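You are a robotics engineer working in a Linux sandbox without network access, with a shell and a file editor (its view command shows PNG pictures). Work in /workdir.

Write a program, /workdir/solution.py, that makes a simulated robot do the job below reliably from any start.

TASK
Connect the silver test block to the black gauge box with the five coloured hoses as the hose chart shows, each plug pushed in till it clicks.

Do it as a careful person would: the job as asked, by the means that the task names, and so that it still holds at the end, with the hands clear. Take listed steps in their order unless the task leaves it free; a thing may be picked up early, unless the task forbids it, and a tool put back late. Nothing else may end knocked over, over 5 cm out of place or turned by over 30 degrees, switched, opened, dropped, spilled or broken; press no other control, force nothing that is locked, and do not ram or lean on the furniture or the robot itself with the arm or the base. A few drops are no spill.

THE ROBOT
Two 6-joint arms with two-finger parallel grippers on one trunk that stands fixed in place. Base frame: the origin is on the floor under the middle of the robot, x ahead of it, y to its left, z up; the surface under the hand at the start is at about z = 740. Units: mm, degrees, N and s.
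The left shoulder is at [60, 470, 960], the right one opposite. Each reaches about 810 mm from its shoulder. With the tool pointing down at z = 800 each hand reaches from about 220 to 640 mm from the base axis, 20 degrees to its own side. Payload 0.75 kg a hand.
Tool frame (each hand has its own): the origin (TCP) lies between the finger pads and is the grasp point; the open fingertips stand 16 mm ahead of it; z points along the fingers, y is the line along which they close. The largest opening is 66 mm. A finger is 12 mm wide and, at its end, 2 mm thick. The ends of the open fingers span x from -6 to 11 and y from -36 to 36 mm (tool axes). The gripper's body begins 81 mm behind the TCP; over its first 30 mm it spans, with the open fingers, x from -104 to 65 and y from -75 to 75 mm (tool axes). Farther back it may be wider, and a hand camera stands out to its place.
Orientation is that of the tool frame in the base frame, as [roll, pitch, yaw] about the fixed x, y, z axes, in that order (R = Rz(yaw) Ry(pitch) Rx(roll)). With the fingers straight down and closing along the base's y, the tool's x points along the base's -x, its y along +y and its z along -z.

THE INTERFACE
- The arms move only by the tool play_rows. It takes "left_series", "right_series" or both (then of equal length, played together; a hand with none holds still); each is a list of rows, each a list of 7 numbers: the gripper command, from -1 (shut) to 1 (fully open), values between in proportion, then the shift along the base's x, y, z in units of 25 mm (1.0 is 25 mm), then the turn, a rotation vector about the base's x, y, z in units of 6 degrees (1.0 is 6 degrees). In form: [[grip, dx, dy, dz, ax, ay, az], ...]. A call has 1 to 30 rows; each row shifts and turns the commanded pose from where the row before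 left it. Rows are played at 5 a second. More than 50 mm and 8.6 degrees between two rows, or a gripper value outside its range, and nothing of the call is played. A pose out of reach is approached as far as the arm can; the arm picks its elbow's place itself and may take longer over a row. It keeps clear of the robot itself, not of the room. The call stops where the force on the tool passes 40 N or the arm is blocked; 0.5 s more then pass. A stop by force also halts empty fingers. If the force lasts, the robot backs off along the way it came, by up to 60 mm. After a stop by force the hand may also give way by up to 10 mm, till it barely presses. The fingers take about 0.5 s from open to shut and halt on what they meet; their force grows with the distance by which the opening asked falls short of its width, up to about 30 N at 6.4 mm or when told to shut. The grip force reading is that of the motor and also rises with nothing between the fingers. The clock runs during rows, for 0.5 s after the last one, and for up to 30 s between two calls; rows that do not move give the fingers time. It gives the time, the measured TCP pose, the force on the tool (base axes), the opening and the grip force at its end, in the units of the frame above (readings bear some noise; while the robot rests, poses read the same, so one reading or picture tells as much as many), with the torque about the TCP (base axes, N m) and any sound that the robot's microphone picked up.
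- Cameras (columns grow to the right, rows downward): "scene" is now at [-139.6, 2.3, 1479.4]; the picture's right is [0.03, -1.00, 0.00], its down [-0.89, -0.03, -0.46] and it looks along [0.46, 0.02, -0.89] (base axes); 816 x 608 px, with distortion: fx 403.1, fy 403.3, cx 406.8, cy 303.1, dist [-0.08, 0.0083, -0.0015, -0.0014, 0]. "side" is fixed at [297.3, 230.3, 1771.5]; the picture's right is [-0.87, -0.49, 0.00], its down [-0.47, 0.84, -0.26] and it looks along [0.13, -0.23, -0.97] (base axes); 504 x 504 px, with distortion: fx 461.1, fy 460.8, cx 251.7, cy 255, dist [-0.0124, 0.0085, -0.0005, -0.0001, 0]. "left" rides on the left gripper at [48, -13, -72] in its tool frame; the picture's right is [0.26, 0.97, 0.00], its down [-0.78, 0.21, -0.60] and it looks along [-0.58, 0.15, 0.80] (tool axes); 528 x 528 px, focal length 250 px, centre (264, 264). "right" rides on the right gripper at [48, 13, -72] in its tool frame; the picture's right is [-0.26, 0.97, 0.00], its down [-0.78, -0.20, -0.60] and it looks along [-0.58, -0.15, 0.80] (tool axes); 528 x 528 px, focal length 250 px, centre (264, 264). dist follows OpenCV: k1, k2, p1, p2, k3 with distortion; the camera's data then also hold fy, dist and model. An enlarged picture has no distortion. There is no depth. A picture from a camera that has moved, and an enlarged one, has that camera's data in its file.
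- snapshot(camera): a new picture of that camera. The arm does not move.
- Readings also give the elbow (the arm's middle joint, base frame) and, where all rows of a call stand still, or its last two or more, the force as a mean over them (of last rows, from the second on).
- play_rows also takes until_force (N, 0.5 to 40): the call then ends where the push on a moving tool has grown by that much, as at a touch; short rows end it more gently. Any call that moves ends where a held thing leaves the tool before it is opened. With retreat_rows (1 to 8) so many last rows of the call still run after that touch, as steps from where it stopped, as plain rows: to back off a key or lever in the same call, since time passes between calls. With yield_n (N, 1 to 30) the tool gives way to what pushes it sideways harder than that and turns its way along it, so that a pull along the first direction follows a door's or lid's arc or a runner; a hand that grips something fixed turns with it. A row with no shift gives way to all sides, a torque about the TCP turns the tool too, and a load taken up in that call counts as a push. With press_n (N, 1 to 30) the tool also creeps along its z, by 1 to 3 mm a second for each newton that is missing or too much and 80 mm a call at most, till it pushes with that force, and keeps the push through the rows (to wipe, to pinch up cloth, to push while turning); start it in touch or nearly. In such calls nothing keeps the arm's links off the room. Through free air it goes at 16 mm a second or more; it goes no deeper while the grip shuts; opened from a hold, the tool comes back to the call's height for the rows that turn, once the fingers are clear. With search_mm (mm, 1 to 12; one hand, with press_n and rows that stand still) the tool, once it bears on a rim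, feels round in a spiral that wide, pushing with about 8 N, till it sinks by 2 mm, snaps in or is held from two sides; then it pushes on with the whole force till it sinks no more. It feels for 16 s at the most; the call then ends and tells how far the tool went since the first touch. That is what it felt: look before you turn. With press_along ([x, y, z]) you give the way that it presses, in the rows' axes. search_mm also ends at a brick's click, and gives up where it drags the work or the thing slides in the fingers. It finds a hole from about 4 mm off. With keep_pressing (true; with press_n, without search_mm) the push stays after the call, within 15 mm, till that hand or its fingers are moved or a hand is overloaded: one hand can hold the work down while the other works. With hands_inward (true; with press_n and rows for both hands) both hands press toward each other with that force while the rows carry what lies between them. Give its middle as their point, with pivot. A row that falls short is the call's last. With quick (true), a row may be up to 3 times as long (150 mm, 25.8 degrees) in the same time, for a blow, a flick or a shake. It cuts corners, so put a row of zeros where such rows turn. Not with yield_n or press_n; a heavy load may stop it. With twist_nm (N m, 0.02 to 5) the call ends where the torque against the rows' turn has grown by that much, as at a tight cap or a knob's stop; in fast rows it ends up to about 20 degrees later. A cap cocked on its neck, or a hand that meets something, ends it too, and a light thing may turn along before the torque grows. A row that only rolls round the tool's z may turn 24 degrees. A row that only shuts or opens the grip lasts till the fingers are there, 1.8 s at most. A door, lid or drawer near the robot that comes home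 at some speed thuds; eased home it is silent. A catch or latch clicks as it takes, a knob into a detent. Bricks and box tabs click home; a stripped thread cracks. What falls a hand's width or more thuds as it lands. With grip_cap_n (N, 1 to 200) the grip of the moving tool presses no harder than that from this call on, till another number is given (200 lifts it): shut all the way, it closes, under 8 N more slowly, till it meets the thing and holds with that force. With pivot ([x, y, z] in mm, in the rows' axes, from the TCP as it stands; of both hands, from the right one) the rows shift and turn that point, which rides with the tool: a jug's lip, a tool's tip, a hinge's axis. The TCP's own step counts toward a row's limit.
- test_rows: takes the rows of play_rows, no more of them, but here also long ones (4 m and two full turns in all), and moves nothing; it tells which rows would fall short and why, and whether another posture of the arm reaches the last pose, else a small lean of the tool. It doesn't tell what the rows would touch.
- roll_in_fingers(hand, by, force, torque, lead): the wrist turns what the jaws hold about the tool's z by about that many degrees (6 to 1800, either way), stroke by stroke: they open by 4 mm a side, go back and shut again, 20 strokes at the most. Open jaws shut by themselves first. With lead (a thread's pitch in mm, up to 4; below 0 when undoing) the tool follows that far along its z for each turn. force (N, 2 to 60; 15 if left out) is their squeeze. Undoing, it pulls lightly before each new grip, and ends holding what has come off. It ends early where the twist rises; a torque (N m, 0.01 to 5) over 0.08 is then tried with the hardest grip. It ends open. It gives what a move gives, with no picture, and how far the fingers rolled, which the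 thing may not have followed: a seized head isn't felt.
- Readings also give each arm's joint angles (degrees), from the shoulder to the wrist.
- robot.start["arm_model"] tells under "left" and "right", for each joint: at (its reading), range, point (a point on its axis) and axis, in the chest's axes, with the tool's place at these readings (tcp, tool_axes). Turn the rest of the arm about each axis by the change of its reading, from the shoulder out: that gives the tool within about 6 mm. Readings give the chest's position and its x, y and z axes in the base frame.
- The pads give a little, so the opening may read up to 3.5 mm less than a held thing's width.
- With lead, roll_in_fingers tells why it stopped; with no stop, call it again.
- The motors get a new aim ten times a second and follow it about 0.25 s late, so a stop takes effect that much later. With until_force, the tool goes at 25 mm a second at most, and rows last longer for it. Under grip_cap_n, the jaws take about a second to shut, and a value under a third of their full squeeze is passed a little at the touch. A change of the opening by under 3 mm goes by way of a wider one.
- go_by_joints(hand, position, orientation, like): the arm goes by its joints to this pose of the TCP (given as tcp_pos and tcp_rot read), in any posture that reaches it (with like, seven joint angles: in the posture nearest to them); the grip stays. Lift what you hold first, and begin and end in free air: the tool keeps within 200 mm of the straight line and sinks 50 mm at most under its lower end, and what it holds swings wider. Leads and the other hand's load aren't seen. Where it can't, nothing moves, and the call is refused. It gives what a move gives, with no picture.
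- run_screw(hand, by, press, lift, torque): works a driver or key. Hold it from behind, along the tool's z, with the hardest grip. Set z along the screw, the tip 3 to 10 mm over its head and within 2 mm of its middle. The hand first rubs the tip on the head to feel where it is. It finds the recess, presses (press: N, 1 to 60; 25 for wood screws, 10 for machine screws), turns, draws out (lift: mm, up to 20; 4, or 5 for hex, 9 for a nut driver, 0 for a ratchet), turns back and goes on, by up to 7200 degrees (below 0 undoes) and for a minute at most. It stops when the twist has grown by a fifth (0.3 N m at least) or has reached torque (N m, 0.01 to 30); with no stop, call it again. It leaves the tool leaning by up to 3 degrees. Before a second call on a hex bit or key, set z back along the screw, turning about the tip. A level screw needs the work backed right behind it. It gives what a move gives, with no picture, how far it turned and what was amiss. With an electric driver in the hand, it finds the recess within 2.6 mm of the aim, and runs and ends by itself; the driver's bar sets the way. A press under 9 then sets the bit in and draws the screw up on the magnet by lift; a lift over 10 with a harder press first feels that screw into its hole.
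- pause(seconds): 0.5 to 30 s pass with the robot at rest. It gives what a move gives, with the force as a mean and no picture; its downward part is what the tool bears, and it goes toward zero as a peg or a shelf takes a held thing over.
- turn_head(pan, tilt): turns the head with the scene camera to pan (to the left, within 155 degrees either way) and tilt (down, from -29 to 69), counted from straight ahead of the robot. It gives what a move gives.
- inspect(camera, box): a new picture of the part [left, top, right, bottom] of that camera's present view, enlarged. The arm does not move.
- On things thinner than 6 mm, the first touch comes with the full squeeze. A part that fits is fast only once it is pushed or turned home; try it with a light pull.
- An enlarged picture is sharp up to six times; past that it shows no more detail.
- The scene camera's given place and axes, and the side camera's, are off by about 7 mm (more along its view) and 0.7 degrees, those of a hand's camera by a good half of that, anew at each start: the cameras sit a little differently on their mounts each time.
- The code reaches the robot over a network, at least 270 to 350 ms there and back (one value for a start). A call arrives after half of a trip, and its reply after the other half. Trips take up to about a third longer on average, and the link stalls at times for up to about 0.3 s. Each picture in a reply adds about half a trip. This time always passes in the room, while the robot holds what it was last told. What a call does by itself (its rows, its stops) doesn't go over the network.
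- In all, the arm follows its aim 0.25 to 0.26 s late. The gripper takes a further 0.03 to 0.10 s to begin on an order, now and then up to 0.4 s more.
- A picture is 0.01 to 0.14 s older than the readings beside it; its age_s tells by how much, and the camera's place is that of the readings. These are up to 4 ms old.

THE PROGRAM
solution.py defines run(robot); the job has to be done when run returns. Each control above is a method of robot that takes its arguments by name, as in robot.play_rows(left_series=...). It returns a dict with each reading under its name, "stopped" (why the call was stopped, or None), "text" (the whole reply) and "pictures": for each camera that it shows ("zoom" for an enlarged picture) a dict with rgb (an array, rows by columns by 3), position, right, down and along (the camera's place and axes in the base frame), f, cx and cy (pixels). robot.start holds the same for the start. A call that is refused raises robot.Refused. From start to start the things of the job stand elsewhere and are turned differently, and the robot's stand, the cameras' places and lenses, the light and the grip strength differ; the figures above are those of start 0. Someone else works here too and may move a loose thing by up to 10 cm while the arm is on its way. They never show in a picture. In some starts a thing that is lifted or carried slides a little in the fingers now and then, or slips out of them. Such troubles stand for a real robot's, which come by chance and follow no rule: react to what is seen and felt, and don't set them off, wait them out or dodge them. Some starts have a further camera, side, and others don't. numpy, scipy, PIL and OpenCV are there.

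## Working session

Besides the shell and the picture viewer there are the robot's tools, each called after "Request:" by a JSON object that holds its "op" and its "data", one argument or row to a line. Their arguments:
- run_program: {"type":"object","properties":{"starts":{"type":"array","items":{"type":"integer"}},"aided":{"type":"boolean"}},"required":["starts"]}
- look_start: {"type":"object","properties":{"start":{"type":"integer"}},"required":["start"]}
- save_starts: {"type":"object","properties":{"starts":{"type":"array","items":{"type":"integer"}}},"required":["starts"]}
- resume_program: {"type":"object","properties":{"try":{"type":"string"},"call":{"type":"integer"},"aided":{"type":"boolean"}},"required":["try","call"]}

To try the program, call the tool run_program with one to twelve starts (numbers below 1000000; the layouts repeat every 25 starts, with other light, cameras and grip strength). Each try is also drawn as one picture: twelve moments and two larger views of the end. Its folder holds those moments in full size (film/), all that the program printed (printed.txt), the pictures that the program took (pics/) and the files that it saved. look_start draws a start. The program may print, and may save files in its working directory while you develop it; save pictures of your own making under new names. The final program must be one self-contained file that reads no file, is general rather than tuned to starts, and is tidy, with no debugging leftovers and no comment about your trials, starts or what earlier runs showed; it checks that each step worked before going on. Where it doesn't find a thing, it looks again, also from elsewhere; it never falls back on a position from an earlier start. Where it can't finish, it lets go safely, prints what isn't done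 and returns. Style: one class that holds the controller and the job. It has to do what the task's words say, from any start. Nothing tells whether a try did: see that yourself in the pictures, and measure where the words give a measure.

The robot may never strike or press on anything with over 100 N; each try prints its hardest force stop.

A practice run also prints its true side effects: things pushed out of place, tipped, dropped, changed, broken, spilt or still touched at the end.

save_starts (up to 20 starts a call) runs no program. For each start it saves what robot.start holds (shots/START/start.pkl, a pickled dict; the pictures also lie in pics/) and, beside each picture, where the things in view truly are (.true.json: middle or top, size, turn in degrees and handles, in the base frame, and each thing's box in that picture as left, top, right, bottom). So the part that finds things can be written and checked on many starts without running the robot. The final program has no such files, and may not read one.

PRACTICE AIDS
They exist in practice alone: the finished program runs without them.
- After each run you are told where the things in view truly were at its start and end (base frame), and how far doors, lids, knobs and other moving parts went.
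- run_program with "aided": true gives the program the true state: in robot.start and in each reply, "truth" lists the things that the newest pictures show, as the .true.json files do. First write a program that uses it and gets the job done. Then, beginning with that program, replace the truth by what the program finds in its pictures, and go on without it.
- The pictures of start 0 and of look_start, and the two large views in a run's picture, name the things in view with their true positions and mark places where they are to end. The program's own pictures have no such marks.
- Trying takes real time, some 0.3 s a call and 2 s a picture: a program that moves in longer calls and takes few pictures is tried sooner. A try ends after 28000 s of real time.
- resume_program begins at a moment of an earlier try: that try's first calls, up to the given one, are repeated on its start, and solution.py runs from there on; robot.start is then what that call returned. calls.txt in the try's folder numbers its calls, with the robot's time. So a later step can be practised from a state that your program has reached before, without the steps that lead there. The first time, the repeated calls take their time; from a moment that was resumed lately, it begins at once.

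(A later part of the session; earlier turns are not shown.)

```bash
cd /workdir && cat src/a_head.py && sed -n 1,520p src/d_job.py
```

```text
"""Connects the test block to the gauge box with the five hoses of the hose chart.

Each hose is taken by both plugs: the left hand serves the block, the right hand the gauge
box. The scene camera finds boxes and hoses; the hand cameras measure plug and socket.
Lengths are in mm, forces in N, and angles in degrees except for those of the joints.
"""
from collections import Counter
from itertools import permutations
from types import SimpleNamespace

import cv2
import numpy as np
from scipy import ndimage, sparse
from scipy.sparse.csgraph import dijkstra
from scipy.spatial.distance import cdist
from scipy.spatial.transform import Rotation

HANDS = ("left", "right")
SIDE = {"left": 1, "right": -1}
OTHER = {"left": "right", "right": "left"}
BOX_NAME = {"left": "test block", "right": "gauge box"}
COLOURS = ("blue", "green", "red", "yellow", "white")
CHART = {"blue": (0, 0), "green": (1, 2), "red": (2, 1), "yellow": (3, 4), "white": (4, 3)}

BENCH = 740.0
LYING_Z = BENCH + 8.5                       # axis of a plug that lies on the bench
HOSE_Z = BENCH + 3.3
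SOCKET_Z = BENCH + 36.0
CARRY_Z = BENCH + 85.0
SOCKET_PITCH = {"left": 50.0, "right": 55.0}
BOX_SIZE = {"left": (80.0, 276.0), "right": (90.0, 290.0)}
DIAL = np.array([57.0, 0.0, 37.0])          # top of a gauge's dial, from its socket
HEXAGON, PIN_TIP = 12.77, 24.4              # from the middle of the plug's hexagon to its ends
SEAT = 7.4                                  # depth of the pin at the catch
HOSE_LENGTH = 500.0
PAD_X, FINGER_TIP = 2.5, 16.0               # middle and end of the fingers, tool axes
FULL_OPENING, GRASP_OPENING, NARROW_OPENING, WEDGE_OPENING = 66.0, 28.0, 22.0, 19.0
GRASP_BACK = 1.5                            # pads behind the middle of the hexagon
PITCH = 22.0                                # lean of the tool that keeps the fingers off the box
HOSE_PITCH = 10.0
LAY_YAWS = (80, 50, 20)                     # outward from straight ahead, of a plug that is put down
GRASP_DEPTH = 5.0                           # fingertips below the axis of a held plug
IN_HAND = np.array([PAD_X - GRASP_BACK, 0, FINGER_TIP - GRASP_DEPTH])
ROUNDS, UNTWISTINGS = 30, 5

PLAY = np.radians([0.15, 1.15, 0.43, 0.17, 0.26, 0.17])     # half the friction band of each joint
STIFFNESS = np.array([100.0, 95.0, 190.0, 40.0, 90.0, 60.0])  # N m per radian
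WRIST, ARM = 200.0, 606.0                   # from the TCP to the wrist, and on to the shoulder
LONGEST_SPAN = 580.0                        # of the wrist from the shoulder, with the elbow still bent

MAP_CORNER = np.array([160.0, -540.0])      # top view of the bench, one cell a mm
MAP_SIZE = (590, 1080)
UP = np.array([0.0, 0.0, 1.0])


# ---------------------------------------------------------------- the job

class HoseJob:
    """Moves the arms, looks, and connects one hose after the other."""

    def __init__(self, robot):
        self.robot = robot
        start = robot.start
        chest = np.array(start["chest position"])
        self.arms = {hand: make_arm(start["arm_model"][hand], chest) for hand in HANDS}
        self.pose, self.joints, self.clicks = {}, {}, 0
        self.read(start)
        self.aim = dict(self.joints)            # where the motors are pulling each joint
        self.opening = dict.fromkeys(HANDS, FULL_OPENING)
        self.mat, self.camera = {}, {}
        for hand in HANDS:
            pos, axes = self.pose[hand]
            camera = self.camera[hand] = make_view(start["pictures"][hand], 0)
            camera.pos, camera.axes = axes.T @ (camera.pos - pos), axes.T @ camera.axes
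            camera.listed_pos = camera.pos
        self.skew = {hand: np.eye(3) for hand in HANDS}         # true tool axes within the read ones
        self.offset = {hand: np.zeros(3) for hand in HANDS}     # a hand's places less the survey's
        self.boxes, self.held, self.latched = {}, {}, set()
        self.setbacks = Counter()
        self.misses, self.fumbles = Counter(), Counter()        # failed grasps of each plug, and of its hose

    # ------------------------------------------------------------ moving

    def read(self, reply):
        self.reply = reply
        self.listen(reply)
        for hand, arm in self.arms.items():
            self.pose[hand] = (np.array(reply[f"{hand}_tcp_pos"]),
                               Rotation.from_euler("xyz", reply[f"{hand}_tcp_rot"], degrees=True).as_matrix())
            self.joints[hand] = inverse(arm, *self.pose[hand], np.radians(reply[f"{hand}_joint angles"])[arm.used])

    def listen(self, reply):
        self.clicks += any(word in str(reply.get("heard")) for word in ("snap", "click"))

    def row(self, hand, before, after):
        return [float(v) for v in (2 * self.opening[hand] / FULL_OPENING - 1, *(after[0] - before[0]) / 25,
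                                   *np.degrees(turn_between(before[1], after[1])) / 6)]

    def play(self, paths, rest=1):
        """Leads each hand's aim through its poses; False if the arms were stopped or fell short."""
        paths = {hand: path + path[-1:] * rest for hand, path in paths.items()}
        rows = {hand: [self.row(hand, *pair) for pair in zip(path, path[1:])] for hand, path in paths.items()}
        for first in range(0, max(map(len, rows.values())), 30):
            self.read(self.robot.play_rows(**{f"{hand}_series": rows[hand][first:first + 30] for hand in rows}))
            if self.reply["stopped"]:
                note("STOPPED", self.reply["stopped"])  #dbg
                self.aim.update({hand: self.joints[hand] for hand in paths})
            if "out of reach" in self.reply["text"]: note("SHORT", [k + str(v) for k, v in self.reply.items() if "out of reach" in k])  #dbg
            if self.reply["stopped"] or "out of reach" in self.reply["text"]:
                return False
        return True

    def aimed(self, hand, aim=None):
        return forward(self.arms[hand], self.aim[hand] if aim is None else aim)[:2]

    def settle_aim(self, hand, aim, ways):
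        """After a free move, a joint that has turned trails its aim by its friction band."""
        joints = self.joints[hand]
        self.aim[hand] = joints + np.where(ways != 0, PLAY * ways, np.clip(aim - joints, -PLAY, PLAY))

    def line(self, hand, joints, goal, count):
        """Joint angles along a straight move that starts and ends gently."""
        arm = self.arms[hand]
        pos, axes, _ = forward(arm, joints)
        short = turn_between(axes, goal[1])
        for swing in (short, short - 2 * np.pi * unit(short)):
            path = [joints]
            for part in np.linspace(0, 1, count + 1)[1:]:
                part = (part + part * part * (3 - 2 * part)) / 2
                place = pos + part * (goal[0] - pos)
                path.append(inverse(arm, place, leaned(arm, place, turn(part * swing) @ axes), path[-1]))
            if abs(path[-1][5]) < arm.range[5, 1] + np.radians(15):
                break
        return list(np.clip(path[1:], *(arm.range + np.radians([1.5, -1.5])).T))

    def move(self, *stages, step=30.0):
        """Moves the hands through free air; each stage gives a pose for every hand that moves."""
        tracks = {hand: [self.joints[hand]] for hand in stages[0]}
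        for stage in stages:
            count = 1
            for hand, (pos, axes) in stage.items():
                now = self.aimed(hand, tracks[hand][-1])
                swing = np.degrees(np.linalg.norm(turn_between(now[1], axes)))
                count = max(count, np.linalg.norm(pos - now[0]) / step, swing / (5.5 if swing < 110 else 3.0))
            for hand, goal in stage.items():
                tracks[hand] += self.line(hand, tracks[hand][-1], goal, int(np.ceil(count)))
        aims, ways = {}, {}
        for hand, track in tracks.items():
            lead = np.clip(self.aim[hand] - track[0], -PLAY, PLAY)
            aims[hand], ways[hand] = [self.aim[hand]], np.zeros(6)
            for i, (before, after) in enumerate(zip(track, track[1:])):
                turning = abs(after - before) * len(track) > np.radians(0.15)
                ways[hand] = np.where(turning, np.sign(after - before), ways[hand])
                wanted = np.where(ways[hand] != 0, PLAY * ways[hand], lead)
                if i == 0:
                    lead = wanted
                    aims[hand].append(before + lead)
                lead = lead + np.clip(wanted - lead, -0.5 * PLAY, 0.5 * PLAY) if i < len(track) - 2 else wanted
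                aims[hand].append(after + lead)
        arrived = self.play(self.thinned({hand: [self.aimed(hand, aim) for aim in aims[hand]] for hand in aims}))
        if self.reply["stopped"]:
            return False
        for hand in aims:
            self.settle_aim(hand, aims[hand][-1], ways[hand])
            note("  move", hand, stages[-1][hand][0], "err", self.pose[hand][0] - stages[-1][hand][0], np.degrees(turn_between(stages[-1][hand][1], self.pose[hand][1])))  #dbg
        return arrived or (len(stages) > 1 and self.move(*stages[1:], step=step))

    @staticmethod
    def thinned(paths):
        """The same paths, with more poses where a step is too long for one row."""
        result = {hand: path[:1] for hand, path in paths.items()}
        for i in range(1, len(next(iter(paths.values())))):
            steps = {hand: (path[i][0] - path[i - 1][0], turn_between(path[i - 1][1], path[i][1]))
                     for hand, path in paths.items()}
            count = int(max(max(np.linalg.norm(shift) / 48, np.degrees(np.linalg.norm(swing)) / 8.3)
                            for shift, swing in steps.values())) + 1
            for hand, (shift, swing) in steps.items():
                pos, axes = paths[hand][i - 1]
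                result[hand] += [(pos + shift * k / count, turn(swing * k / count) @ axes) for k in range(1, count + 1)]
        return result

    def joint_step(self, hand, shift):
        """The joints' part in a short shift; rather than raise the shoulder, the tool tilts."""
        jacobian = forward(self.arms[hand], self.joints[hand])[2] * np.c_[[1, 1, 1, 40, 40, 40]]
        change = np.linalg.lstsq(jacobian, np.r_[shift, 0, 0, 0], rcond=1e-3)[0]
        if change[1] < 0:
            change = np.linalg.lstsq(jacobian * [1, 0, 1, 1, 1, 1], np.r_[shift, 0, 0, 0], rcond=1e-3)[0]
        return change

    def step_aim(self, hand, change):
        """The aims that turn the joints by change against their friction, and the ways they turn."""
        joints = self.joints[hand]
        ways = np.sign(change) * (abs(change) > np.radians(0.03))
        return np.where(ways != 0, joints + change + PLAY * ways, self.aim[hand]), ways

    def glide(self, hand, goal):
        """A short, exact shift through free air."""
        shift = goal - self.pose[hand][0]
        aim, ways = self.step_aim(hand, self.joint_step(hand, shift))
        if self.pull_joints({hand: aim}, int(np.linalg.norm(shift) / 3) + 1):
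            self.settle_aim(hand, aim, ways)
        note("  glide", hand, shift @ self.boxes[hand].axes, "err", (self.pose[hand][0] - goal) @ self.boxes[hand].axes, ways.astype(int))  #dbg

    def pull_joints(self, aims, rows=1):
        """Sets the motors' aims outright, as is needed to push with a known force."""
        paths = {hand: [self.aimed(hand, step) for step in np.linspace(self.aim[hand], aim, rows + 1)]
                 for hand, aim in aims.items()}
        arrived = self.play(self.thinned(paths))
        if arrived:
            self.aim.update(aims)
        return arrived

    def relax(self, hands):
        self.pull_joints({hand: self.joints[hand] for hand in hands})

    def touch(self, hand, way, most):
        """Moves the fingertips by short steps till they meet something; False if they do not."""
        for _ in range(int(most / 2.5)):
            start = self.pose[hand][0]
            self.glide(hand, start + 2.5 * way)
            if (self.pose[hand][0] - start) @ way < 1.2:
                return True
        return False

    def load(self, hand, force):
        """How far each motor's aim has to lead its joint for the tool to push with this force."""
        return forward(self.arms[hand], self.joints[hand])[2][:3].T @ force / 1000 / STIFFNESS

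    def swing(self, hand, arc, angle):
        """Leads the hand to this angle on an arc, or till its wrist is nearly straight; False if far short."""
        arm, tangent = self.arms[hand], np.cross(arc.axis, arc.radius)
        mm, ahead = np.degrees(1 / np.linalg.norm(tangent)), None
        for _ in range(20):
            now = self.pose[hand][0] - arc.pivot
            done = np.degrees(np.arctan2(now @ tangent, now @ arc.radius))
            arc.force += 0 if ahead is None else 0.3 * (ahead - done) / mm
            note("swing", hand, done, arc.force, now - turn(arc.axis * np.radians(done)) @ arc.radius, self.reply[hand + "_ft_force"], self.reply[hand + "_finger_gap"])  #dbg
            straight = done > 0.65 * angle > 0 and self.joints[hand][4] < np.radians(18)
            if straight or (angle - done if angle else done) < 3 * mm or abs(arc.force) > 22:
                break
            ahead = done + np.clip(angle - done, -6 * mm, 8 * mm)
            # The tool tips no farther than the thing has, or it would lever the loaded finger off it.
            rot, tipping = (turn(arc.axis * np.radians(part)) for part in (ahead, min(done, ahead)))
            goal = arc.pivot + rot @ arc.radius
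            joints = inverse(arm, goal, leaned(arm, goal, tipping @ arc.upright), self.joints[hand])
            lead = self.load(hand, arc.force * rot @ unit(tangent) - 3 * UP) + PLAY * np.sign(joints - self.joints[hand])
            if not self.pull_joints({hand: joints + lead}, 2) and self.reply["stopped"]:
                break
        return done > 0.65 * angle and self.reply[f"{hand}_finger_gap"] > 3

    def grip(self, hands, opening):
        self.opening.update(dict.fromkeys(hands, opening))
        self.play({hand: [self.pose[hand]] for hand in hands}, rest=4)

    def in_reach(self, hand, pos, axes):
        """Whether the hand can go there, also with its aim leading it by some mm."""
        reply = self.robot.test_rows(**{f"{hand}_series": [self.row(hand, self.pose[hand], (pos - [3, 0, 8], axes))]})
        return "every row is in reach" in reply["text"]

    def park(self, hands=HANDS):
        """Takes the hands up and out of the scene camera's view."""
        self.move({hand: (np.r_[self.pose[hand][0][:2], max(self.pose[hand][0][2], BENCH + 150)], self.pose[hand][1])
                   for hand in hands},
                  {hand: (np.array([300, 470 * SIDE[hand], 980]), tool_axes(45 * SIDE[hand])) for hand in hands},
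                  step=38)

    # ------------------------------------------------------------ looking

    def picture(self, camera, box=None):
        reply = self.robot.inspect(camera=camera, box=box) if box else self.robot.snapshot(camera=camera)
        self.listen(reply)
        return reply["pictures"]["zoom" if box else camera]
< truncated lines 273-328 >
...             tones = top_view(views, SOCKET_Z)
                self.latched = {end for end in self.latched if self.in_socket(tones, *end)}
                return True
            del self.camera["scene"]
        return False

    def look_behind_stand(self):
        """Maps the bench anew, with the hand cameras for the near part that the robot's stand hides."""
        self.opening = dict.fromkeys(HANDS, FULL_OPENING)
        self.move({hand: (np.array([295, 200 * SIDE[hand], BENCH + 190]), tool_axes(0, -5)) for hand in HANDS})
        views = list(self.views)
        for hand in HANDS:
            view = self.hide_fingers(self.look(hand), hand)
            pos, axes = self.pose[hand][0] - self.offset[hand], self.true_axes(hand)
            view.pos, view.axes = pos + axes @ view.pos, axes @ view.axes
            hide(view, lattice([310, 900], [-800, 800], [LYING_Z]))
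            hide(view, lattice([150, 400], [0, -300 * SIDE[hand]], [LYING_Z]))
            views.append(view)
        self.bench = map_bench(views, self.boxes)
        peeked(views)  #dbg

    def sight_sockets(self):
        """Relates each hand's readings to the survey, by the row of sockets that it serves."""
        hands = list(HANDS)
        for back, height in ((40, 95), (10, 110), (70, 100)):
            if hands:
                self.move({hand: (box.pos + box.axes @ [-back, 0, height], tool_axes(yaw_of(box.axes[:, 0]), PITCH))
                           for hand, box in self.boxes.items() if hand in hands})
            for hand in list(hands):
                view, box = self.hide_fingers(self.look(hand), hand), self.boxes[hand]
                pos, axes = self.pose[hand]
                row = find_row(view, SOCKET_PITCH[hand], (box.pos - pos) @ axes, axes.T @ box.axes)
                if row:
                    self.skew[hand] = turn_onto(row[1], box.axes[:, 1] @ axes)
                    self.offset[hand] = pos + self.true_axes(hand) @ row[0] - box.pos
                    note("offset", hand, self.offset[hand])  #dbg
                    hands.remove(hand)

    def socket(self, hand, colour):
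        """The socket that the chart gives to this hose, as surveyed."""
        box = self.boxes[hand]
        return box.pos + box.axes[:, 1] * SOCKET_PITCH[hand] * (2 - CHART[colour][HANDS.index(hand)])

    def in_socket(self, tones, colour, hand):
        body = lattice(range(-22, -5, 3), range(-6, 7, 2), [0]) @ self.boxes[hand].axes.T + self.socket(hand, colour)
        seen = likeness(tones[cell_of(body)], colour).mean()
        if seen < 0.6: note("GONE", colour, hand, seen)  #dbg
        return seen > 0.42

    def open_ends(self, colour):
        return [hand for hand in HANDS if (colour, hand) not in self.latched]

    def under_box(self, colour, course):
        """If the course ends under the gauge box: how far behind its face the hose passes each end of it."""
        box, half, depths = self.boxes["right"], BOX_SIZE["right"][1] / 2, {}
        for hand in HANDS:
            beside = lattice(range(-60, 90), SIDE[hand] * (half + np.arange(5, 31, 5)), [0])
            seen = self.bench.maps[colour][cell_of(box.pos + beside @ box.axes.T)] > 0.5
            if seen.sum() > 8:
                depths[hand] = np.median(beside[seen, 0])
        tips = (course[[0, -1]] - box.pos[:2]) @ box.axes[:2, :2]
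        at_box = np.any((tips[:, 0] > -25) & (abs(tips[:, 1]) < half + 25))
        return depths if at_box and max(depths.values(), default=-60) > -12 else {}

    def find_hose(self, colour):
        """Its course from left to right, its loose plugs by hand, and what lies on each part; or None."""
        maps, ends = self.bench.maps, self.open_ends(colour)
        course = trace_hose(thin_parts(maps[colour]), self.bench.hidden)
        if len(course) < 25:
            return None
        tips = course[[0, -1]]
        leftness = tips[:, 1] if len(ends) == 2 else (SIDE[ends[0]] * distance(tips, self.socket(OTHER[ends[0]], colour)))
        course = course if leftness[0] > leftness[1] else course[::-1]
        best = {}
        for plug in self.bench.plugs[colour]:
            away = distance(course[[0, -1]], plug.pos)
            hand, rank = HANDS[away.argmin()], plug.score - 0.25 * (away.min() > 45)
            if hand in ends and rank > best.get(hand, (0.9,))[0]:
                best[hand] = rank, plug
        plugs = {hand: plug for hand, (_, plug) in best.items()}

        def lying_on(places, least):
            cells = cell_of(places)
            covered = {other: places[(maps[other][cells] > 0.5) & (maps[colour][cells] < 0.4)] for other in COLOURS}
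            return {other: part for other, part in covered.items() if len(part) >= least}

        for plug in plugs.values():
            plug.near = lying_on(lattice(range(-10, 9, 2), range(-14, 15, 2)) @ heading(plug.yaw)[:2, :2].T
                                 + plug.pos[:2], 6)
        hose = SimpleNamespace(course=course, plugs=plugs, under=lying_on(course[20:-20], 2), pinned={})
        if len(ends) == 2 and length_of(course) < HOSE_LENGTH - 40 and self.setbacks[colour] < 2:
            hose.pinned = self.under_box(colour, course)
        note("hose", colour, round(length_of(course)), list(hose.under), hose.pinned or "", [(h, p.pos[:2], p.yaw, round(p.score, 2), list(p.near)) for h, p in plugs.items()])  #dbg
        return hose

    def find_hoses(self):
        """The hoses that are not connected yet; for those with a plug missing, it looks again from above."""
        hoses = {colour: self.find_hose(colour) for colour in COLOURS if self.open_ends(colour)}
        unclear = [colour for colour, hose in hoses.items() if not hose or len(hose.plugs) < len(self.open_ends(colour))]
        if unclear:
            self.look_behind_stand()
            hoses.update({colour: self.find_hose(colour) or hoses[colour] for colour in unclear})
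        return {colour: hose for colour, hose in hoses.items() if hose}

    # ------------------------------------------------------------ picking up

    def posture(self, hand, colour):
        """Pitch and roll of the tool at a socket: as upright as reach allows, with the wrist well bent."""
        inward = self.boxes[hand].axes[:, 0]
        plug = self.socket(hand, colour) + self.offset[hand] - 15 * inward

        def cost(lean):
            fingers = tool_axes(yaw_of(inward), *lean)[:, 2]
            reach = plug - (WRIST + 10) * fingers - self.arms[hand].points[1]
            span = np.linalg.norm(reach)
            forearm = turn(unit(np.cross(UP, reach)) * np.arccos(min(span / ARM, 1))) @ unit(reach)
            bend = np.degrees(np.arccos(forearm @ fingers))
            return (((lean[0] - PITCH) / 6) ** 2 + (lean[1] / 18) ** 2 + (max(0, span - 530) / 12) ** 2
                    + (max(0, 30 - bend) / 3) ** 2)

        return min(lattice(np.arange(PITCH, 33, 2), range(-42, 43, 2)), key=cost)

    def collides(self, points, latched):
        """Whether any of these surveyed places is in a box, in one of these plugs or in some other thing."""
        height = points[:, 2] - BENCH
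        margin = 2 + 0.1 * height
        for hand, box in self.boxes.items():
            depth, width, _ = ((points - box.pos) @ box.axes).T
            if np.any((depth > -margin) & (depth < BOX_SIZE[hand][0] + margin)
                      & (abs(width) < BOX_SIZE[hand][1] / 2 + margin) & (height < 70)):
                return True
        return np.any(self.bench.things[cell_of(points)] & (height < 35)) or any(
            np.all(abs((points - self.socket(hand, colour)) @ self.boxes[hand].axes) < [42, 11, 12], 1).any()
            for colour, hand in latched)

    def grasps(self, hand, place, direction, pitch, latched):
        """Shift, axes and opening of the clear grasps of a surveyed plug or hose, the most upright first."""
        pitch = pitch + np.clip(np.degrees(np.arcsin(direction[2])), -10, 10)
        for twist, lean in lattice([0, -10, 10], [0, 8, 14, 20, 26, 32, -8, -14, -19, -24, -30]):
            axes = tool_axes(yaw_of(direction) + twist, pitch, lean * np.sign(direction[1]))
            if wrist_span(self.arms[hand], place + self.offset[hand] - axes @ IN_HAND, axes) > LONGEST_SPAN - 5:
                continue
            for opening in (GRASP_OPENING, NARROW_OPENING)[int(abs(lean) > 15):]:
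                points = place + (hand_points(opening) - IN_HAND) @ axes.T
                lift = UP * max(0, BENCH - points[:, 2].min())
                if not self.collides(points + lift, latched):
                    yield lift - axes @ IN_HAND, axes, opening
                    break

    def grasp_pose(self, hand, place, seen, direction, pitch):
        """The first clear grasp in reach of what the survey has at place and the hand has seen; or None."""
        for shift, axes, opening in self.grasps(hand, place, direction, pitch, self.latched):
            if self.in_reach(hand, seen + shift, axes):
                note("  grasp", hand, axes[:, 2], opening)  #dbg
                return SimpleNamespace(pos=seen + shift, axes=axes, opening=opening)
        return None

    def hover(self, places):
        """Takes hands, with their fingers apart, above surveyed places given with a yaw and a pitch."""
        self.opening.update(dict.fromkeys(places, GRASP_OPENING))
        above = {hand: (np.maximum(pos + self.offset[hand] - 15 * heading(yaw)[:, 0], [260, -np.inf, LYING_Z + 75]),
                        tool_axes(yaw, pitch)) for hand, (pos, yaw, pitch) in places.items()}
        return self.move({hand: (pos + 60 * UP, axes) for hand, (pos, axes) in above.items()}, above)

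    def look_down(self, hand, place, reach):
        """A view of the bench round a place, and the corner and colours of its top view."""
        pos, axes = self.pose[hand]
        view = self.look(hand, (place + lattice([-reach, reach], [-reach, reach], [0]) - pos) @ axes)
        pos, axes = self.pose[hand]
        corner = np.round(place[:2]) - 120
        return view, corner, top_view([self.hide_fingers(view, hand)], place[2], corner, (240, 240), axes, pos)

    def spot_plug(self, hand, colour, plug):
        """Measures a surveyed plug from the hand above it, and where the fingers can get down beside it."""
        guess, way = plug.pos + self.offset[hand], heading(plug.yaw)[:, 0]
        view, corner, tones = self.look_down(hand, guess, 55)
        blobs = [blob for blob in find_plugs(likeness(tones, colour), corner) if distance(blob.pos, guess) < 55]
        note("spot", hand, [(p.pos[:2] - guess[:2], p.yaw, round(p.score, 2), round(p.hose, 2)) for p in blobs])  #dbg
        for blob in blobs[:2]:
            yaws = [blob.yaw, blob.yaw + 180] + [plug.yaw] * int(abs(heading(blob.yaw)[:, 0] @ way) < 0.98)
            place = np.r_[blob.pos[:2], guess[2]]
            plug.seen = max((self.measure_plug(hand, colour, view, place, yaw, 28) for yaw in yaws),
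                            key=lambda found: found.quality + 0.03 * found.axes[:, 0] @ way)
            if plug.seen.quality > 0.45:
                others = np.max([likeness(tones, other) for other in COLOURS if other != colour], 0)
                rot = heading(yaw_of(plug.seen.axes[:, 0]))[:2, :2].T
                beside = lattice(range(-12, 9, 2), np.r_[-19:-7, 8:20])
                crowding = {ahead: (read_map(others, (beside + [ahead, 0]) @ rot + blob.pos[:2] - corner) > 0.5)
                            @ (20 - abs(beside[:, 1])) + ahead for ahead in (0, 12, 24)}
                plug.crowded = crowding[0] > 40
                plug.entry = min((ahead for ahead in crowding if not ahead or plug.crowded
                                  and self.plug_grasp(hand, plug, ahead)), key=crowding.get)
                if plug.crowded: note("CROWDED", hand, plug.entry, crowding)  #dbg
                return True
        return False

    def measure_plug(self, hand, colour, view, guess, yaw, depth=8):
        """Fits a lying plug whose place is known to within some mm, and to within depth along the view."""
        pos, axes = self.pose[hand]
        found = seek_plug(view, colour, (guess - pos) @ axes, axes.T @ heading(yaw), 8, range(-10, 11, 5),
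                          [-6, 0, 6], depth)
        note("lying", hand, pos + axes @ found.pos, pos + axes @ found.pos - guess, "yaw", yaw_of(axes @ found.axes[:, 0]), "rel", found.pos, self.pitch_in_hand(found), "q", found.quality); shot(view, found)  #dbg
        return SimpleNamespace(pos=pos + axes @ found.pos, axes=axes @ found.axes, quality=found.quality)

    def plug_grasp(self, hand, plug, ahead=0.0):
        way = plug.seen.axes[:, 0]
        return self.grasp_pose(hand, plug.pos + ahead * way, plug.seen.pos + ahead * way, way, plug.pitch)

    def look_again(self, hand, colour, plug):
        """Measures a lying plug anew, and returns how far it is from where it was seen last."""
        last = plug.seen
        view = self.look_down(hand, last.pos, 26)[0]
        plug.seen = self.measure_plug(hand, colour, view, last.pos, yaw_of(last.axes[:, 0]))
        return plug.seen.pos - last.pos

    def approach(self, colour, plugs):
        """Brings the fingers just above the plugs, and gets other hoses out of their way; returns who failed."""
        goals = {hand: self.plug_grasp(hand, plug, plug.entry) for hand, plug in plugs.items()}
        if not all(goals.values()):
            return [hand for hand in plugs if not goals[hand]]
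        self.move({hand: (goal.pos - 22 * goal.axes[:, 2], goal.axes) for hand, goal in goals.items()}, step=12)
        for hand, goal in goals.items():
            correction = self.look_again(hand, colour, plugs[hand])
            if plugs[hand].seen.quality < 0.42:
                return [hand]
            if plugs[hand].crowded:
                # The fingers go down close to the plug and then spread, or they would trap the other hose.
                self.opening[hand] = WEDGE_OPENING
                for height in (15, 7, 0):
                    self.glide(hand, goal.pos + correction - height * goal.axes[:, 2])
                self.grip([hand], goal.opening + 10)
        return []

    def close_in(self, colour, plugs):
        """Brings the open fingers round the plugs' hexagons; returns the hands that failed."""
        hands, off = list(plugs), {}
        for allowance in (0, 3, 5):
            goals = {hand: self.plug_grasp(hand, plugs[hand]) for hand in hands}
            if not all(goals.values()):
                return [hand for hand in hands if not goals[hand]]
            self.opening.update({hand: goal.opening for hand, goal in goals.items()})
            self.move({hand: (goal.pos, goal.axes) for hand, goal in goals.items()}, step=6)
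            for hand, goal in goals.items():
                correction = self.look_again(hand, colour, plugs[hand])
                pos, axes = self.pose[hand]
                blocked = pos[2] - goal.pos[2]
                if plugs[hand].seen.quality < 0.42 or blocked > 8:
                    return [hand]
```

```bash
cd /workdir && sed -n 215,275p src/d_job.py
```

```text
        reply = self.robot.inspect(camera=camera, box=box) if box else self.robot.snapshot(camera=camera)
        self.listen(reply)
        return reply["pictures"]["zoom" if box else camera]

    def look(self, hand, points=None):
        """A view of the hand's camera in tool axes, enlarged to these points."""
        camera = self.camera[hand]
        view = make_view(self.picture(hand, None if points is None else frame_round(camera, points, True)),
                         self.mat[hand])
        axes = view.axes @ camera.axes.T
        self.pose[hand] = (view.pos - axes @ camera.listed_pos, axes)
        self.joints[hand] = inverse(self.arms[hand], *self.pose[hand], self.joints[hand])
        view.pos, view.axes = camera.pos, camera.axes
        return view

    def hide_fingers(self, view, hand):
        for side in (1, -1):
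            hide(view, finger_points(self.reply[f"{hand}_finger_gap"], side))
        return view

    def calibrate(self):
        """Finds from the open fingers where each hand camera truly sits."""
        for spot in ([350, 190, 900], [320, 120, 870], [380, 60, 930]):
            hands = [hand for hand in HANDS if hand not in self.mat]
            if not hands:
                return
            self.move({hand: (np.multiply(spot, [1, SIDE[hand], 1]) + [0, 60 * SIDE[hand], 0],
                              tool_axes(-45 * SIDE[hand], 25)) for hand in hands}, step=38)
            for hand in hands:
                picture, camera = self.picture(hand), self.camera[hand]
                mat = mat_colour(picture)
                view = make_view(picture, mat)
                view.pos, view.axes = camera.listed_pos, camera.axes
                light = np.log(cv2.GaussianBlur(view.rgb.mean(2), (0, 0), 1) + 5)
                on_fingers = project(view, finger_outline(view.pos)[0] * [1, 1.2, 1] - [0, 0, 12])
                dark = np.median(sample(light, on_fingers[None]))
                found = fit(view, finger_outline, ramp(light, dark + 0.55, dark + 0.25), np.zeros(3), np.eye(3),
                            [6, 6, 6, 0.3, 0.3, 0.3], reach=9)
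                note("mount", hand, found.pos, found.quality, mat); shot(view, found)  #dbg
                if found.quality > 0.4:
                    camera.pos, self.mat[hand] = camera.listed_pos - found.pos, mat
                camera.mat = mat
        self.mat = {**{hand: self.camera[hand].mat for hand in HANDS}, **self.mat}

    def survey(self):
        """Finds the boxes and maps the bench with the scene camera; False if a box is not found."""
        for pan, tilt in ((0, 52), (8, 47), (-8, 57)):
            if "scene" not in self.camera:
                self.read(self.robot.turn_head(pan=pan, tilt=tilt))
                self.camera["scene"] = make_view(self.picture("scene"), 0)
            pictures = [self.picture("scene", frame_round(self.camera["scene"],
                                                          lattice([190, 700], ys, [BENCH, BENCH + 70])))
                        for ys in ([480, -20], [20, -500])]
            self.mat.setdefault("scene", mat_colour(pictures[1]))
            views = [make_view(picture, self.mat["scene"]) for picture in pictures]
            boxes = {hand: find_box(views, hand) for hand in HANDS}
            if all(boxes.values()):
                self.boxes, self.views, self.bench = boxes, views, map_bench(views, boxes)
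                tones = top_view(views, SOCKET_Z)
                self.latched = {end for end in self.latched if self.in_socket(tones, *end)}
                return True
```

```bash
cd /workdir && sed -n 520,790p src/d_job.py
```

```text
                    return [hand]
                off[hand] = abs((goal.pos + correction + UP * np.clip(blocked, 0, allowance) - pos) @ axes)
            hands = [hand for hand in hands if np.any(off[hand] > [3, 3, 2.5])]
            if not hands:
                break
        return [hand for hand in hands if off[hand].max() > 5]

    def check_hold(self, hand, colour, view=None):
        """Measures where the plug sits in the fingers, and tells whether it can be plugged in so."""
        gap, last = self.reply[f"{hand}_finger_gap"], self.held[hand]
        last.firm = False
        if not 12 < gap < 17.5:
            note("EMPTY", hand, gap)  #dbg
            return False
        view = view or self.look(hand, IN_HAND + lattice([-26, 26], [-12, 12], [-8, 10]))
        plug = fit_plug(view, colour, last.pos, last.axes)
        if plug.quality < max(0.6, last.quality - 0.05):
            sought = seek_plug(view, colour, IN_HAND + [0, 0, 2], tool_axes(0, PITCH).T, 9, [0], range(-44, 21, 4))
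            plug = max(plug, sought, key=lambda found: found.quality)
        note("held", hand, plug.pos, "pitch", self.pitch_in_hand(plug), "yaw", np.degrees(plug.axes[1, 0]), "q", plug.quality, "gap", gap); shot(view, plug)  #dbg
        if plug.quality > 0.45:
            plug.firm = 14 < self.pitch_in_hand(plug) < 42 and plug.pos[2] < FINGER_TIP + 1.5
            self.held[hand] = plug
        if not self.held[hand].firm: note("BADHOLD", hand)  #dbg
        return self.held[hand].firm

    @staticmethod
    def pitch_in_hand(plug):
        return np.degrees(np.arcsin(plug.axes[2, 0]))

    def spot_plugs(self, colour, plugs):
        """Takes the hands above the plugs, turned like them; returns the hands that do not see theirs."""
        askew = list(plugs)
        for _ in range(2):
            self.hover({hand: (plugs[hand].pos, plugs[hand].yaw, plugs[hand].pitch) for hand in askew})
            unseen = [hand for hand in askew if not self.spot_plug(hand, colour, plugs[hand])]
            if unseen:
                return unseen
            askew = [hand for hand in askew if plugs[hand].seen.axes[:, 0] @ heading(plugs[hand].yaw)[:, 0] < 0.8]
            if not askew:
                break
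            for hand in askew:
                plugs[hand].yaw = yaw_of(plugs[hand].seen.axes[:, 0])
        return askew

    def lift(self, colour, plugs, height):
        """Grips and lifts the plugs, or puts them down again and returns the hands whose hold is poor."""
        self.relax(plugs)
        self.grip(plugs, 0)
        low, high, leaning = {}, {}, {}
        for hand, plug in plugs.items():
            # A leaning hand first draws its plug to where it could be gripped upright.
            (pos, axes), way = self.pose[hand], plug.seen.axes[:, 0]
            side = np.cross(UP, way)
            leaning[hand] = axes[:, 2] @ side
            low[hand] = pos - 115 * leaning[hand] * side - 5 * way + 5 * UP, axes
            high[hand] = low[hand][0] + (height - 5) * (UP - way / 4), axes
            self.held[hand] = SimpleNamespace(pos=IN_HAND, axes=tool_axes(0, plug.pitch).T, quality=1)
        self.move(low, high, step=12)
        failed = [hand for hand in plugs if not self.check_hold(hand, colour)
                  or (abs(leaning[hand]) > 0.1 and self.held[hand].pos[2] > FINGER_TIP - 0.7)]
        holding = {hand: pose for hand, pose in low.items() if self.reply[f"{hand}_finger_gap"] > 3}
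        if failed and holding:
            self.move(holding, step=15)
        return failed

    def pick(self, colour, plugs, height=45.0):
        """Takes up all these plugs, one with each hand, or none; False if none."""
        for hand, plug in plugs.items():
            plug.pitch = self.posture(hand, colour)[0]
        failed = (self.spot_plugs(colour, plugs) or self.approach(colour, plugs) or self.close_in(colour, plugs)
                  or self.lift(colour, plugs, height))
        if failed:
            note("MISSED", failed)  #dbg
            self.misses.update((colour, hand) for hand in failed)
            self.let_go(list(plugs))
        return not failed

    def let_go(self, hands, back=0.0):
        """Opens the fingers and draws them off, also back from the pin's side."""
        self.grip(hands, GRASP_OPENING)
        for hand in hands:
            self.held.pop(hand, None)
        self.move({hand: (self.pose[hand][0] + self.pose[hand][1] @ [back, 0, -55], self.pose[hand][1])
                   for hand in hands}, step=15)

    # ------------------------------------------------------------ making room

    def room_for_plug(self, hands, colour, spots, yaws):
        """Scores spots by how far a plug would lie from other hoses and from danger, within reach of these hands."""
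        bench = self.bench
        own, usable = ndimage.binary_dilation(bench.maps[colour] > 0.4, disc(4)), bench.safe & bench.roomy
        room = (np.minimum(ndimage.distance_transform_edt(usable & (bench.bare | own)), 40)
                + 4 * np.minimum(ndimage.distance_transform_edt(usable), 25))
        axes = np.array([tool_axes(yaw, PITCH) for yaw in yaws])
        ways = unit(axes[..., 2] * [1, 1, 0])
        score = np.min([room[cell_of(spots + k * ways)] for k in (-20, 0, 20, 35)], 0)
        for hand in hands:
            score -= 0.5 * np.maximum(0, wrist_span(self.arms[hand], spots, axes) - (LONGEST_SPAN - 45))
        return score

    def clear_spot(self, hand, colour, stub=0.0, far_end=None, across=False):
        """Place and yaw at which a hand lets go so that the plug, stub from its fingers, lies free on its side."""
        other, now = OTHER[hand], self.pose[hand][0] - self.offset[hand]
        taker = other if across else hand
        choices = lattice(range(280, 521, 10), SIDE[taker] * np.arange(-20, 360, 10), SIDE[taker] * np.array(LAY_YAWS))
        spots, yaws = np.c_[choices[:, :2], np.full(len(choices), LYING_Z)], choices[:, 2]
        places = spots - stub * np.array([heading(yaw)[:, 0] for yaw in yaws])
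        score = self.room_for_plug((hand, taker), colour, spots, yaws) + 0.1 * abs(yaws)
        score -= 0.05 * distance(spots, [340, 200 * SIDE[taker]]) + np.maximum(0, 270 - places[:, 0])
        if other in self.held or (colour, other) in self.latched:
            anchor = self.pose[other][0] if other in self.held else self.socket(other, colour)
            score -= 3 * np.maximum(0, distance(places, anchor) + stub - (HOSE_LENGTH - 60))
        elif far_end is not None:
            # The stiff hose pushes its other plug on, which must not get off the bench or into other things.
            beyond = far_end + np.outer(range(200), unit(far_end - now[:2]))
            leeway = np.cumprod(ndimage.binary_erosion(self.bench.safe, disc(12))[cell_of(beyond)]).sum()
            score -= 2 * np.maximum(0, distance(now, far_end) - max(10, leeway - 20) - distance(places, far_end))
        return places[score.argmax()], yaws[score.argmax()]

    def lay_down(self, hand, place, yaw):
        """Puts down the plug or hose that the hand holds, at a surveyed place."""
        if self.reply[f"{hand}_finger_gap"] > 1.5:
            pitch = np.clip(self.pitch_in_hand(self.held[hand]), -10, 30) if hand in self.held else HOSE_PITCH
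            note("LAY", hand, place, yaw)  #dbg
            start, spot, axes = self.pose[hand][0], place + self.offset[hand] * [1, 1, 0], tool_axes(yaw, pitch)
            height = np.clip(0.5 * distance(spot, start), 45, 90)
            lifted = start + 0.3 * height * unit((spot - start) * [1, 1, 0]) + UP * max(0, spot[2] + height - start[2])
            if self.move({hand: (lifted, self.pose[hand][1])}, {hand: (spot + height * UP, axes)}, step=20):
                self.move({hand: (spot + 14 * UP, axes)}, step=15)
            else:
                self.move({hand: (np.r_[self.pose[hand][0][:2], CARRY_Z], self.pose[hand][1])}, step=15)
        self.let_go([hand])

    def twisted_ends(self, hoses):
        """For loose hoses that are wound round each other: the ends on top, each with the spot that unwinds it."""
        loose = [colour for colour in hoses if len(self.open_ends(colour)) == 2]
        for colour, other in permutations(loose, 2):
            upper, lower = hoses[colour], hoses[other]
            if other not in upper.under or colour not in lower.under:
                continue
            for hand, plug in upper.plugs.items():
                pivot, last = (places[np.argmax(SIDE[hand] * places[:, 1])]
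                               for places in (upper.under[other], lower.under[colour]))
                between = upper.course[(upper.course[:, 1] - pivot[1]) * (upper.course[:, 1] - last[1]) < 0]
                if SIDE[hand] * (last - pivot)[1] < 20 or not self.graspable(hand, plug, self.latched):
                    continue
                stub, yaws = distance(plug.pos, pivot), yaw_of(plug.pos[:2] - pivot) + np.arange(-60, 61, 2)
                spots = np.r_[pivot, LYING_Z] + 0.97 * stub * np.array([heading(yaw)[:, 0] for yaw in yaws])
                beside, ahead = (places - lower.course[cdist(places, lower.course).argmin(1)]
                                 for places in (between, spots[:, :2]))
                score = (self.room_for_plug([hand], colour, spots, yaws) - 0.2 * distance(spots, plug.pos)
                         - 4 * np.maximum(0, 32 - ahead @ unit(beside.mean(0))) - np.maximum(0, 250 - spots[:, 0]))
                best = score.argmax()
                note("twist", colour, other, hand, pivot, last, beside.mean(0), stub, spots[best], yaws[best], score[best])  #dbg
                if score[best] > 50:
                    yield SimpleNamespace(colour=colour, hand=hand, plug=plug, spot=spots[best], yaw=yaws[best],
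                                          score=score[best] - 0.1 * stub)

    def untwist(self, hoses):
        """Takes half a turn out of two hoses, since one would drag the other along; False if none need it."""
        end = max(self.twisted_ends(hoses), key=lambda end: end.score, default=None)
        if end and self.pick(end.colour, {end.hand: end.plug}, height=30):
            note("UNTWIST", end.colour, end.hand)  #dbg
            self.lay_down(end.hand, end.spot, end.yaw)
        return bool(end)

    def room_on_hose(self, maps, colour):
        """How far each cell of this hose is from the other colours; zero off the hose."""
        others = np.max([maps[other] for other in COLOURS if other != colour], 0) > 0.5
        others = cv2.morphologyEx(others.astype(np.uint8), cv2.MORPH_OPEN, disc(1)) > 0
        return np.minimum(ndimage.distance_transform_edt(~others), 22) * (thin_parts(maps[colour]) > 0.5)

    def spot_hose(self, hand, colour, guess, direction):
        """Place and direction of a free part of the hose near guess, from a hand above it; or None."""
        _, corner, tones = self.look_down(hand, guess, 45)
        room = self.room_on_hose({other: likeness(tones, other) for other in COLOURS}, colour)
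        cells = np.argwhere(room > 0)
        if len(cells) < 50:
            return None
        best = cells[np.argmax(room[tuple(cells.T)] - 0.4 * distance(cells + corner, guess))]
        near = cells[distance(cells, best) < 12]
        along = np.r_[np.linalg.svd(near - near.mean(0), full_matrices=False)[2][0], 0]
        note("take", hand, near.mean(0) + corner - guess[:2], yaw_of(along), room[tuple(best)])  #dbg
        return np.r_[near.mean(0) + corner, guess[2]], along * np.sign(along @ direction)

    def take_hose(self, hand, colour, place, direction):
        """Grips the hose near this surveyed place; False if the fingers did not get it alone."""
        self.hover({hand: (place, yaw_of(direction), HOSE_PITCH)})
        seen = place + self.offset[hand], direction
        for height in (30, 7):
            seen = self.spot_hose(hand, colour, *seen)
            goal = seen and self.grasp_pose(hand, place, *seen, HOSE_PITCH)
            if not goal:
                return False
            self.opening[hand] = NARROW_OPENING
            self.move({hand: (goal.pos + height * UP, goal.axes)}, step=12)
        for opening in (12, 0):
            self.touch(hand, -UP, 25)
            self.relax([hand])
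            self.grip([hand], opening)
        note("took", self.reply[f"{hand}_finger_gap"], self.reply[f"{hand}_ft_force"], self.pose[hand][0] - goal.pos)  #dbg
        return 2 < self.reply[f"{hand}_finger_gap"] < 9

    def fetch(self, hand, colour, course):
        """Draws a plug that cannot be gripped into the open by its hose; False if no part of it is free."""
        course = course if hand == "left" else course[::-1]
        unseen = max(0, HOSE_LENGTH + 25 * len(self.open_ends(colour)) - length_of(course))
        room = self.room_on_hose(self.bench.maps, colour)[cell_of(course)]
        stubs = np.r_[0, np.cumsum(distance(course[1:], course[:-1]))] + unseen
        usable = [i for i in range(5, len(course) - 5, 4) if stubs[i] > 45 and room[i] > 8 and course[i][0] > 205]
        wanted = 45 + 35 * (self.fumbles[colour, hand] % 4)
        for i in sorted(usable, key=lambda i: abs(stubs[i] - wanted) - 8 * room[i] + 5 * max(0, 245 - course[i][0]))[:16]:
            place, direction = np.r_[course[i], HOSE_Z], np.r_[unit(course[i - 5] - course[i + 5]), 0]
            if self.grasp_pose(hand, place, place + self.offset[hand], direction, HOSE_PITCH):
                note("FETCH", hand, colour, course[i], stubs[i], room[i])  #dbg
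                if self.take_hose(hand, colour, place, direction):
                    self.lay_down(hand, *self.clear_spot(hand, colour, min(stubs[i], 300), course[-1]))
                    self.misses[colour, hand] = 0
                else:
                    note("FUMBLED")  #dbg
                    self.let_go([hand])
                    self.fumbles[colour, hand] += 1
                return True
        return False

    def take_dial(self, hand, dial, edge, tipping):
        """Grips a dial from before and behind, to tip it round an edge; False if the fingers missed it."""
        arm, yaw = self.arms[hand], yaw_of(self.boxes["right"].axes[:, 0])
        leans = sorted(lattice(range(5, 46, 5), range(15, 41, 5)), key=np.linalg.norm)
        for twist, pitch in leans:
            axes = tool_axes(yaw - SIDE[hand] * (90 - twist), pitch)
            if all(wrist_span(arm, edge + rot @ (dial - edge), rot @ axes) < LONGEST_SPAN - 12
                   for rot in (np.eye(3), tipping)):
                break
        note("dial grip", twist, pitch)  #dbg
        corner = axes @ [7.0, 0, FINGER_TIP]
        self.opening[hand] = FULL_OPENING
        self.move({hand: (dial - corner - 80 * axes[:, 2] + 50 * UP, axes)})
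        for back, height in ((30, 20), (8, 10)):
            self.move({hand: (dial - corner - back * axes[:, 2] + height * UP, axes)}, step=12)
            view = self.look_down(hand, dial, 45)[0]
            pos, now = self.pose[hand]
            found = find_dial(view, (dial - pos) @ now, now.T)
            if found is None:
                return False
            note("   moved", pos + now @ found - dial)  #dbg
            dial = pos + now @ found
        self.opening[hand] = 60
        self.move(*({hand: (dial - corner + height * UP, axes)} for height in (5, -15)), step=6)
        note("down", self.pose[hand][0] + corner - dial, self.reply[hand + "_ft_force"])  #dbg
        self.relax([hand])
        self.grip([hand], 0)
        return 44 < self.reply[f"{hand}_finger_gap"] < 50

    def draw_out(self, colour, hose):
        """Draws the hose out by its left plug while the right hand tips the gauge box off it."""
        box, free = self.boxes["right"], False
        if "left" not in hose.plugs or not self.pick(colour, {"left": hose.plugs["left"]}, height=15):
            return
        dial, lever, axis, angle, pull = DIAL, DIAL[0], -box.axes[:, 1], 28, ([-20, 200, 60], [-60, 380, 150])
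        if hose.pinned.get("left", 0) < 8:
            # The hose runs under the front edge, so the box goes backward, by a dial clear of the chart.
            dial, lever, axis = DIAL - [0, SOCKET_PITCH["right"], 0], DIAL[0] - BOX_SIZE["right"][0], -axis
            angle, pull = 15, ([-160, -45, 50], [-180, 190, 70])
        dial, to_edge = box.pos + self.offset["right"] + box.axes @ dial, -box.axes @ [lever, 0, SOCKET_Z + DIAL[2] - BENCH]
        if self.take_dial("right", dial, dial + to_edge, turn(axis * np.radians(angle))):
            (pos, upright), radius = self.pose["right"], 10 * UP - to_edge
            arc = SimpleNamespace(pivot=pos - radius, radius=radius, axis=axis, upright=upright, force=3.0)
            if self.swing("right", arc, angle):
                pos, axes = self.pose["left"]
```

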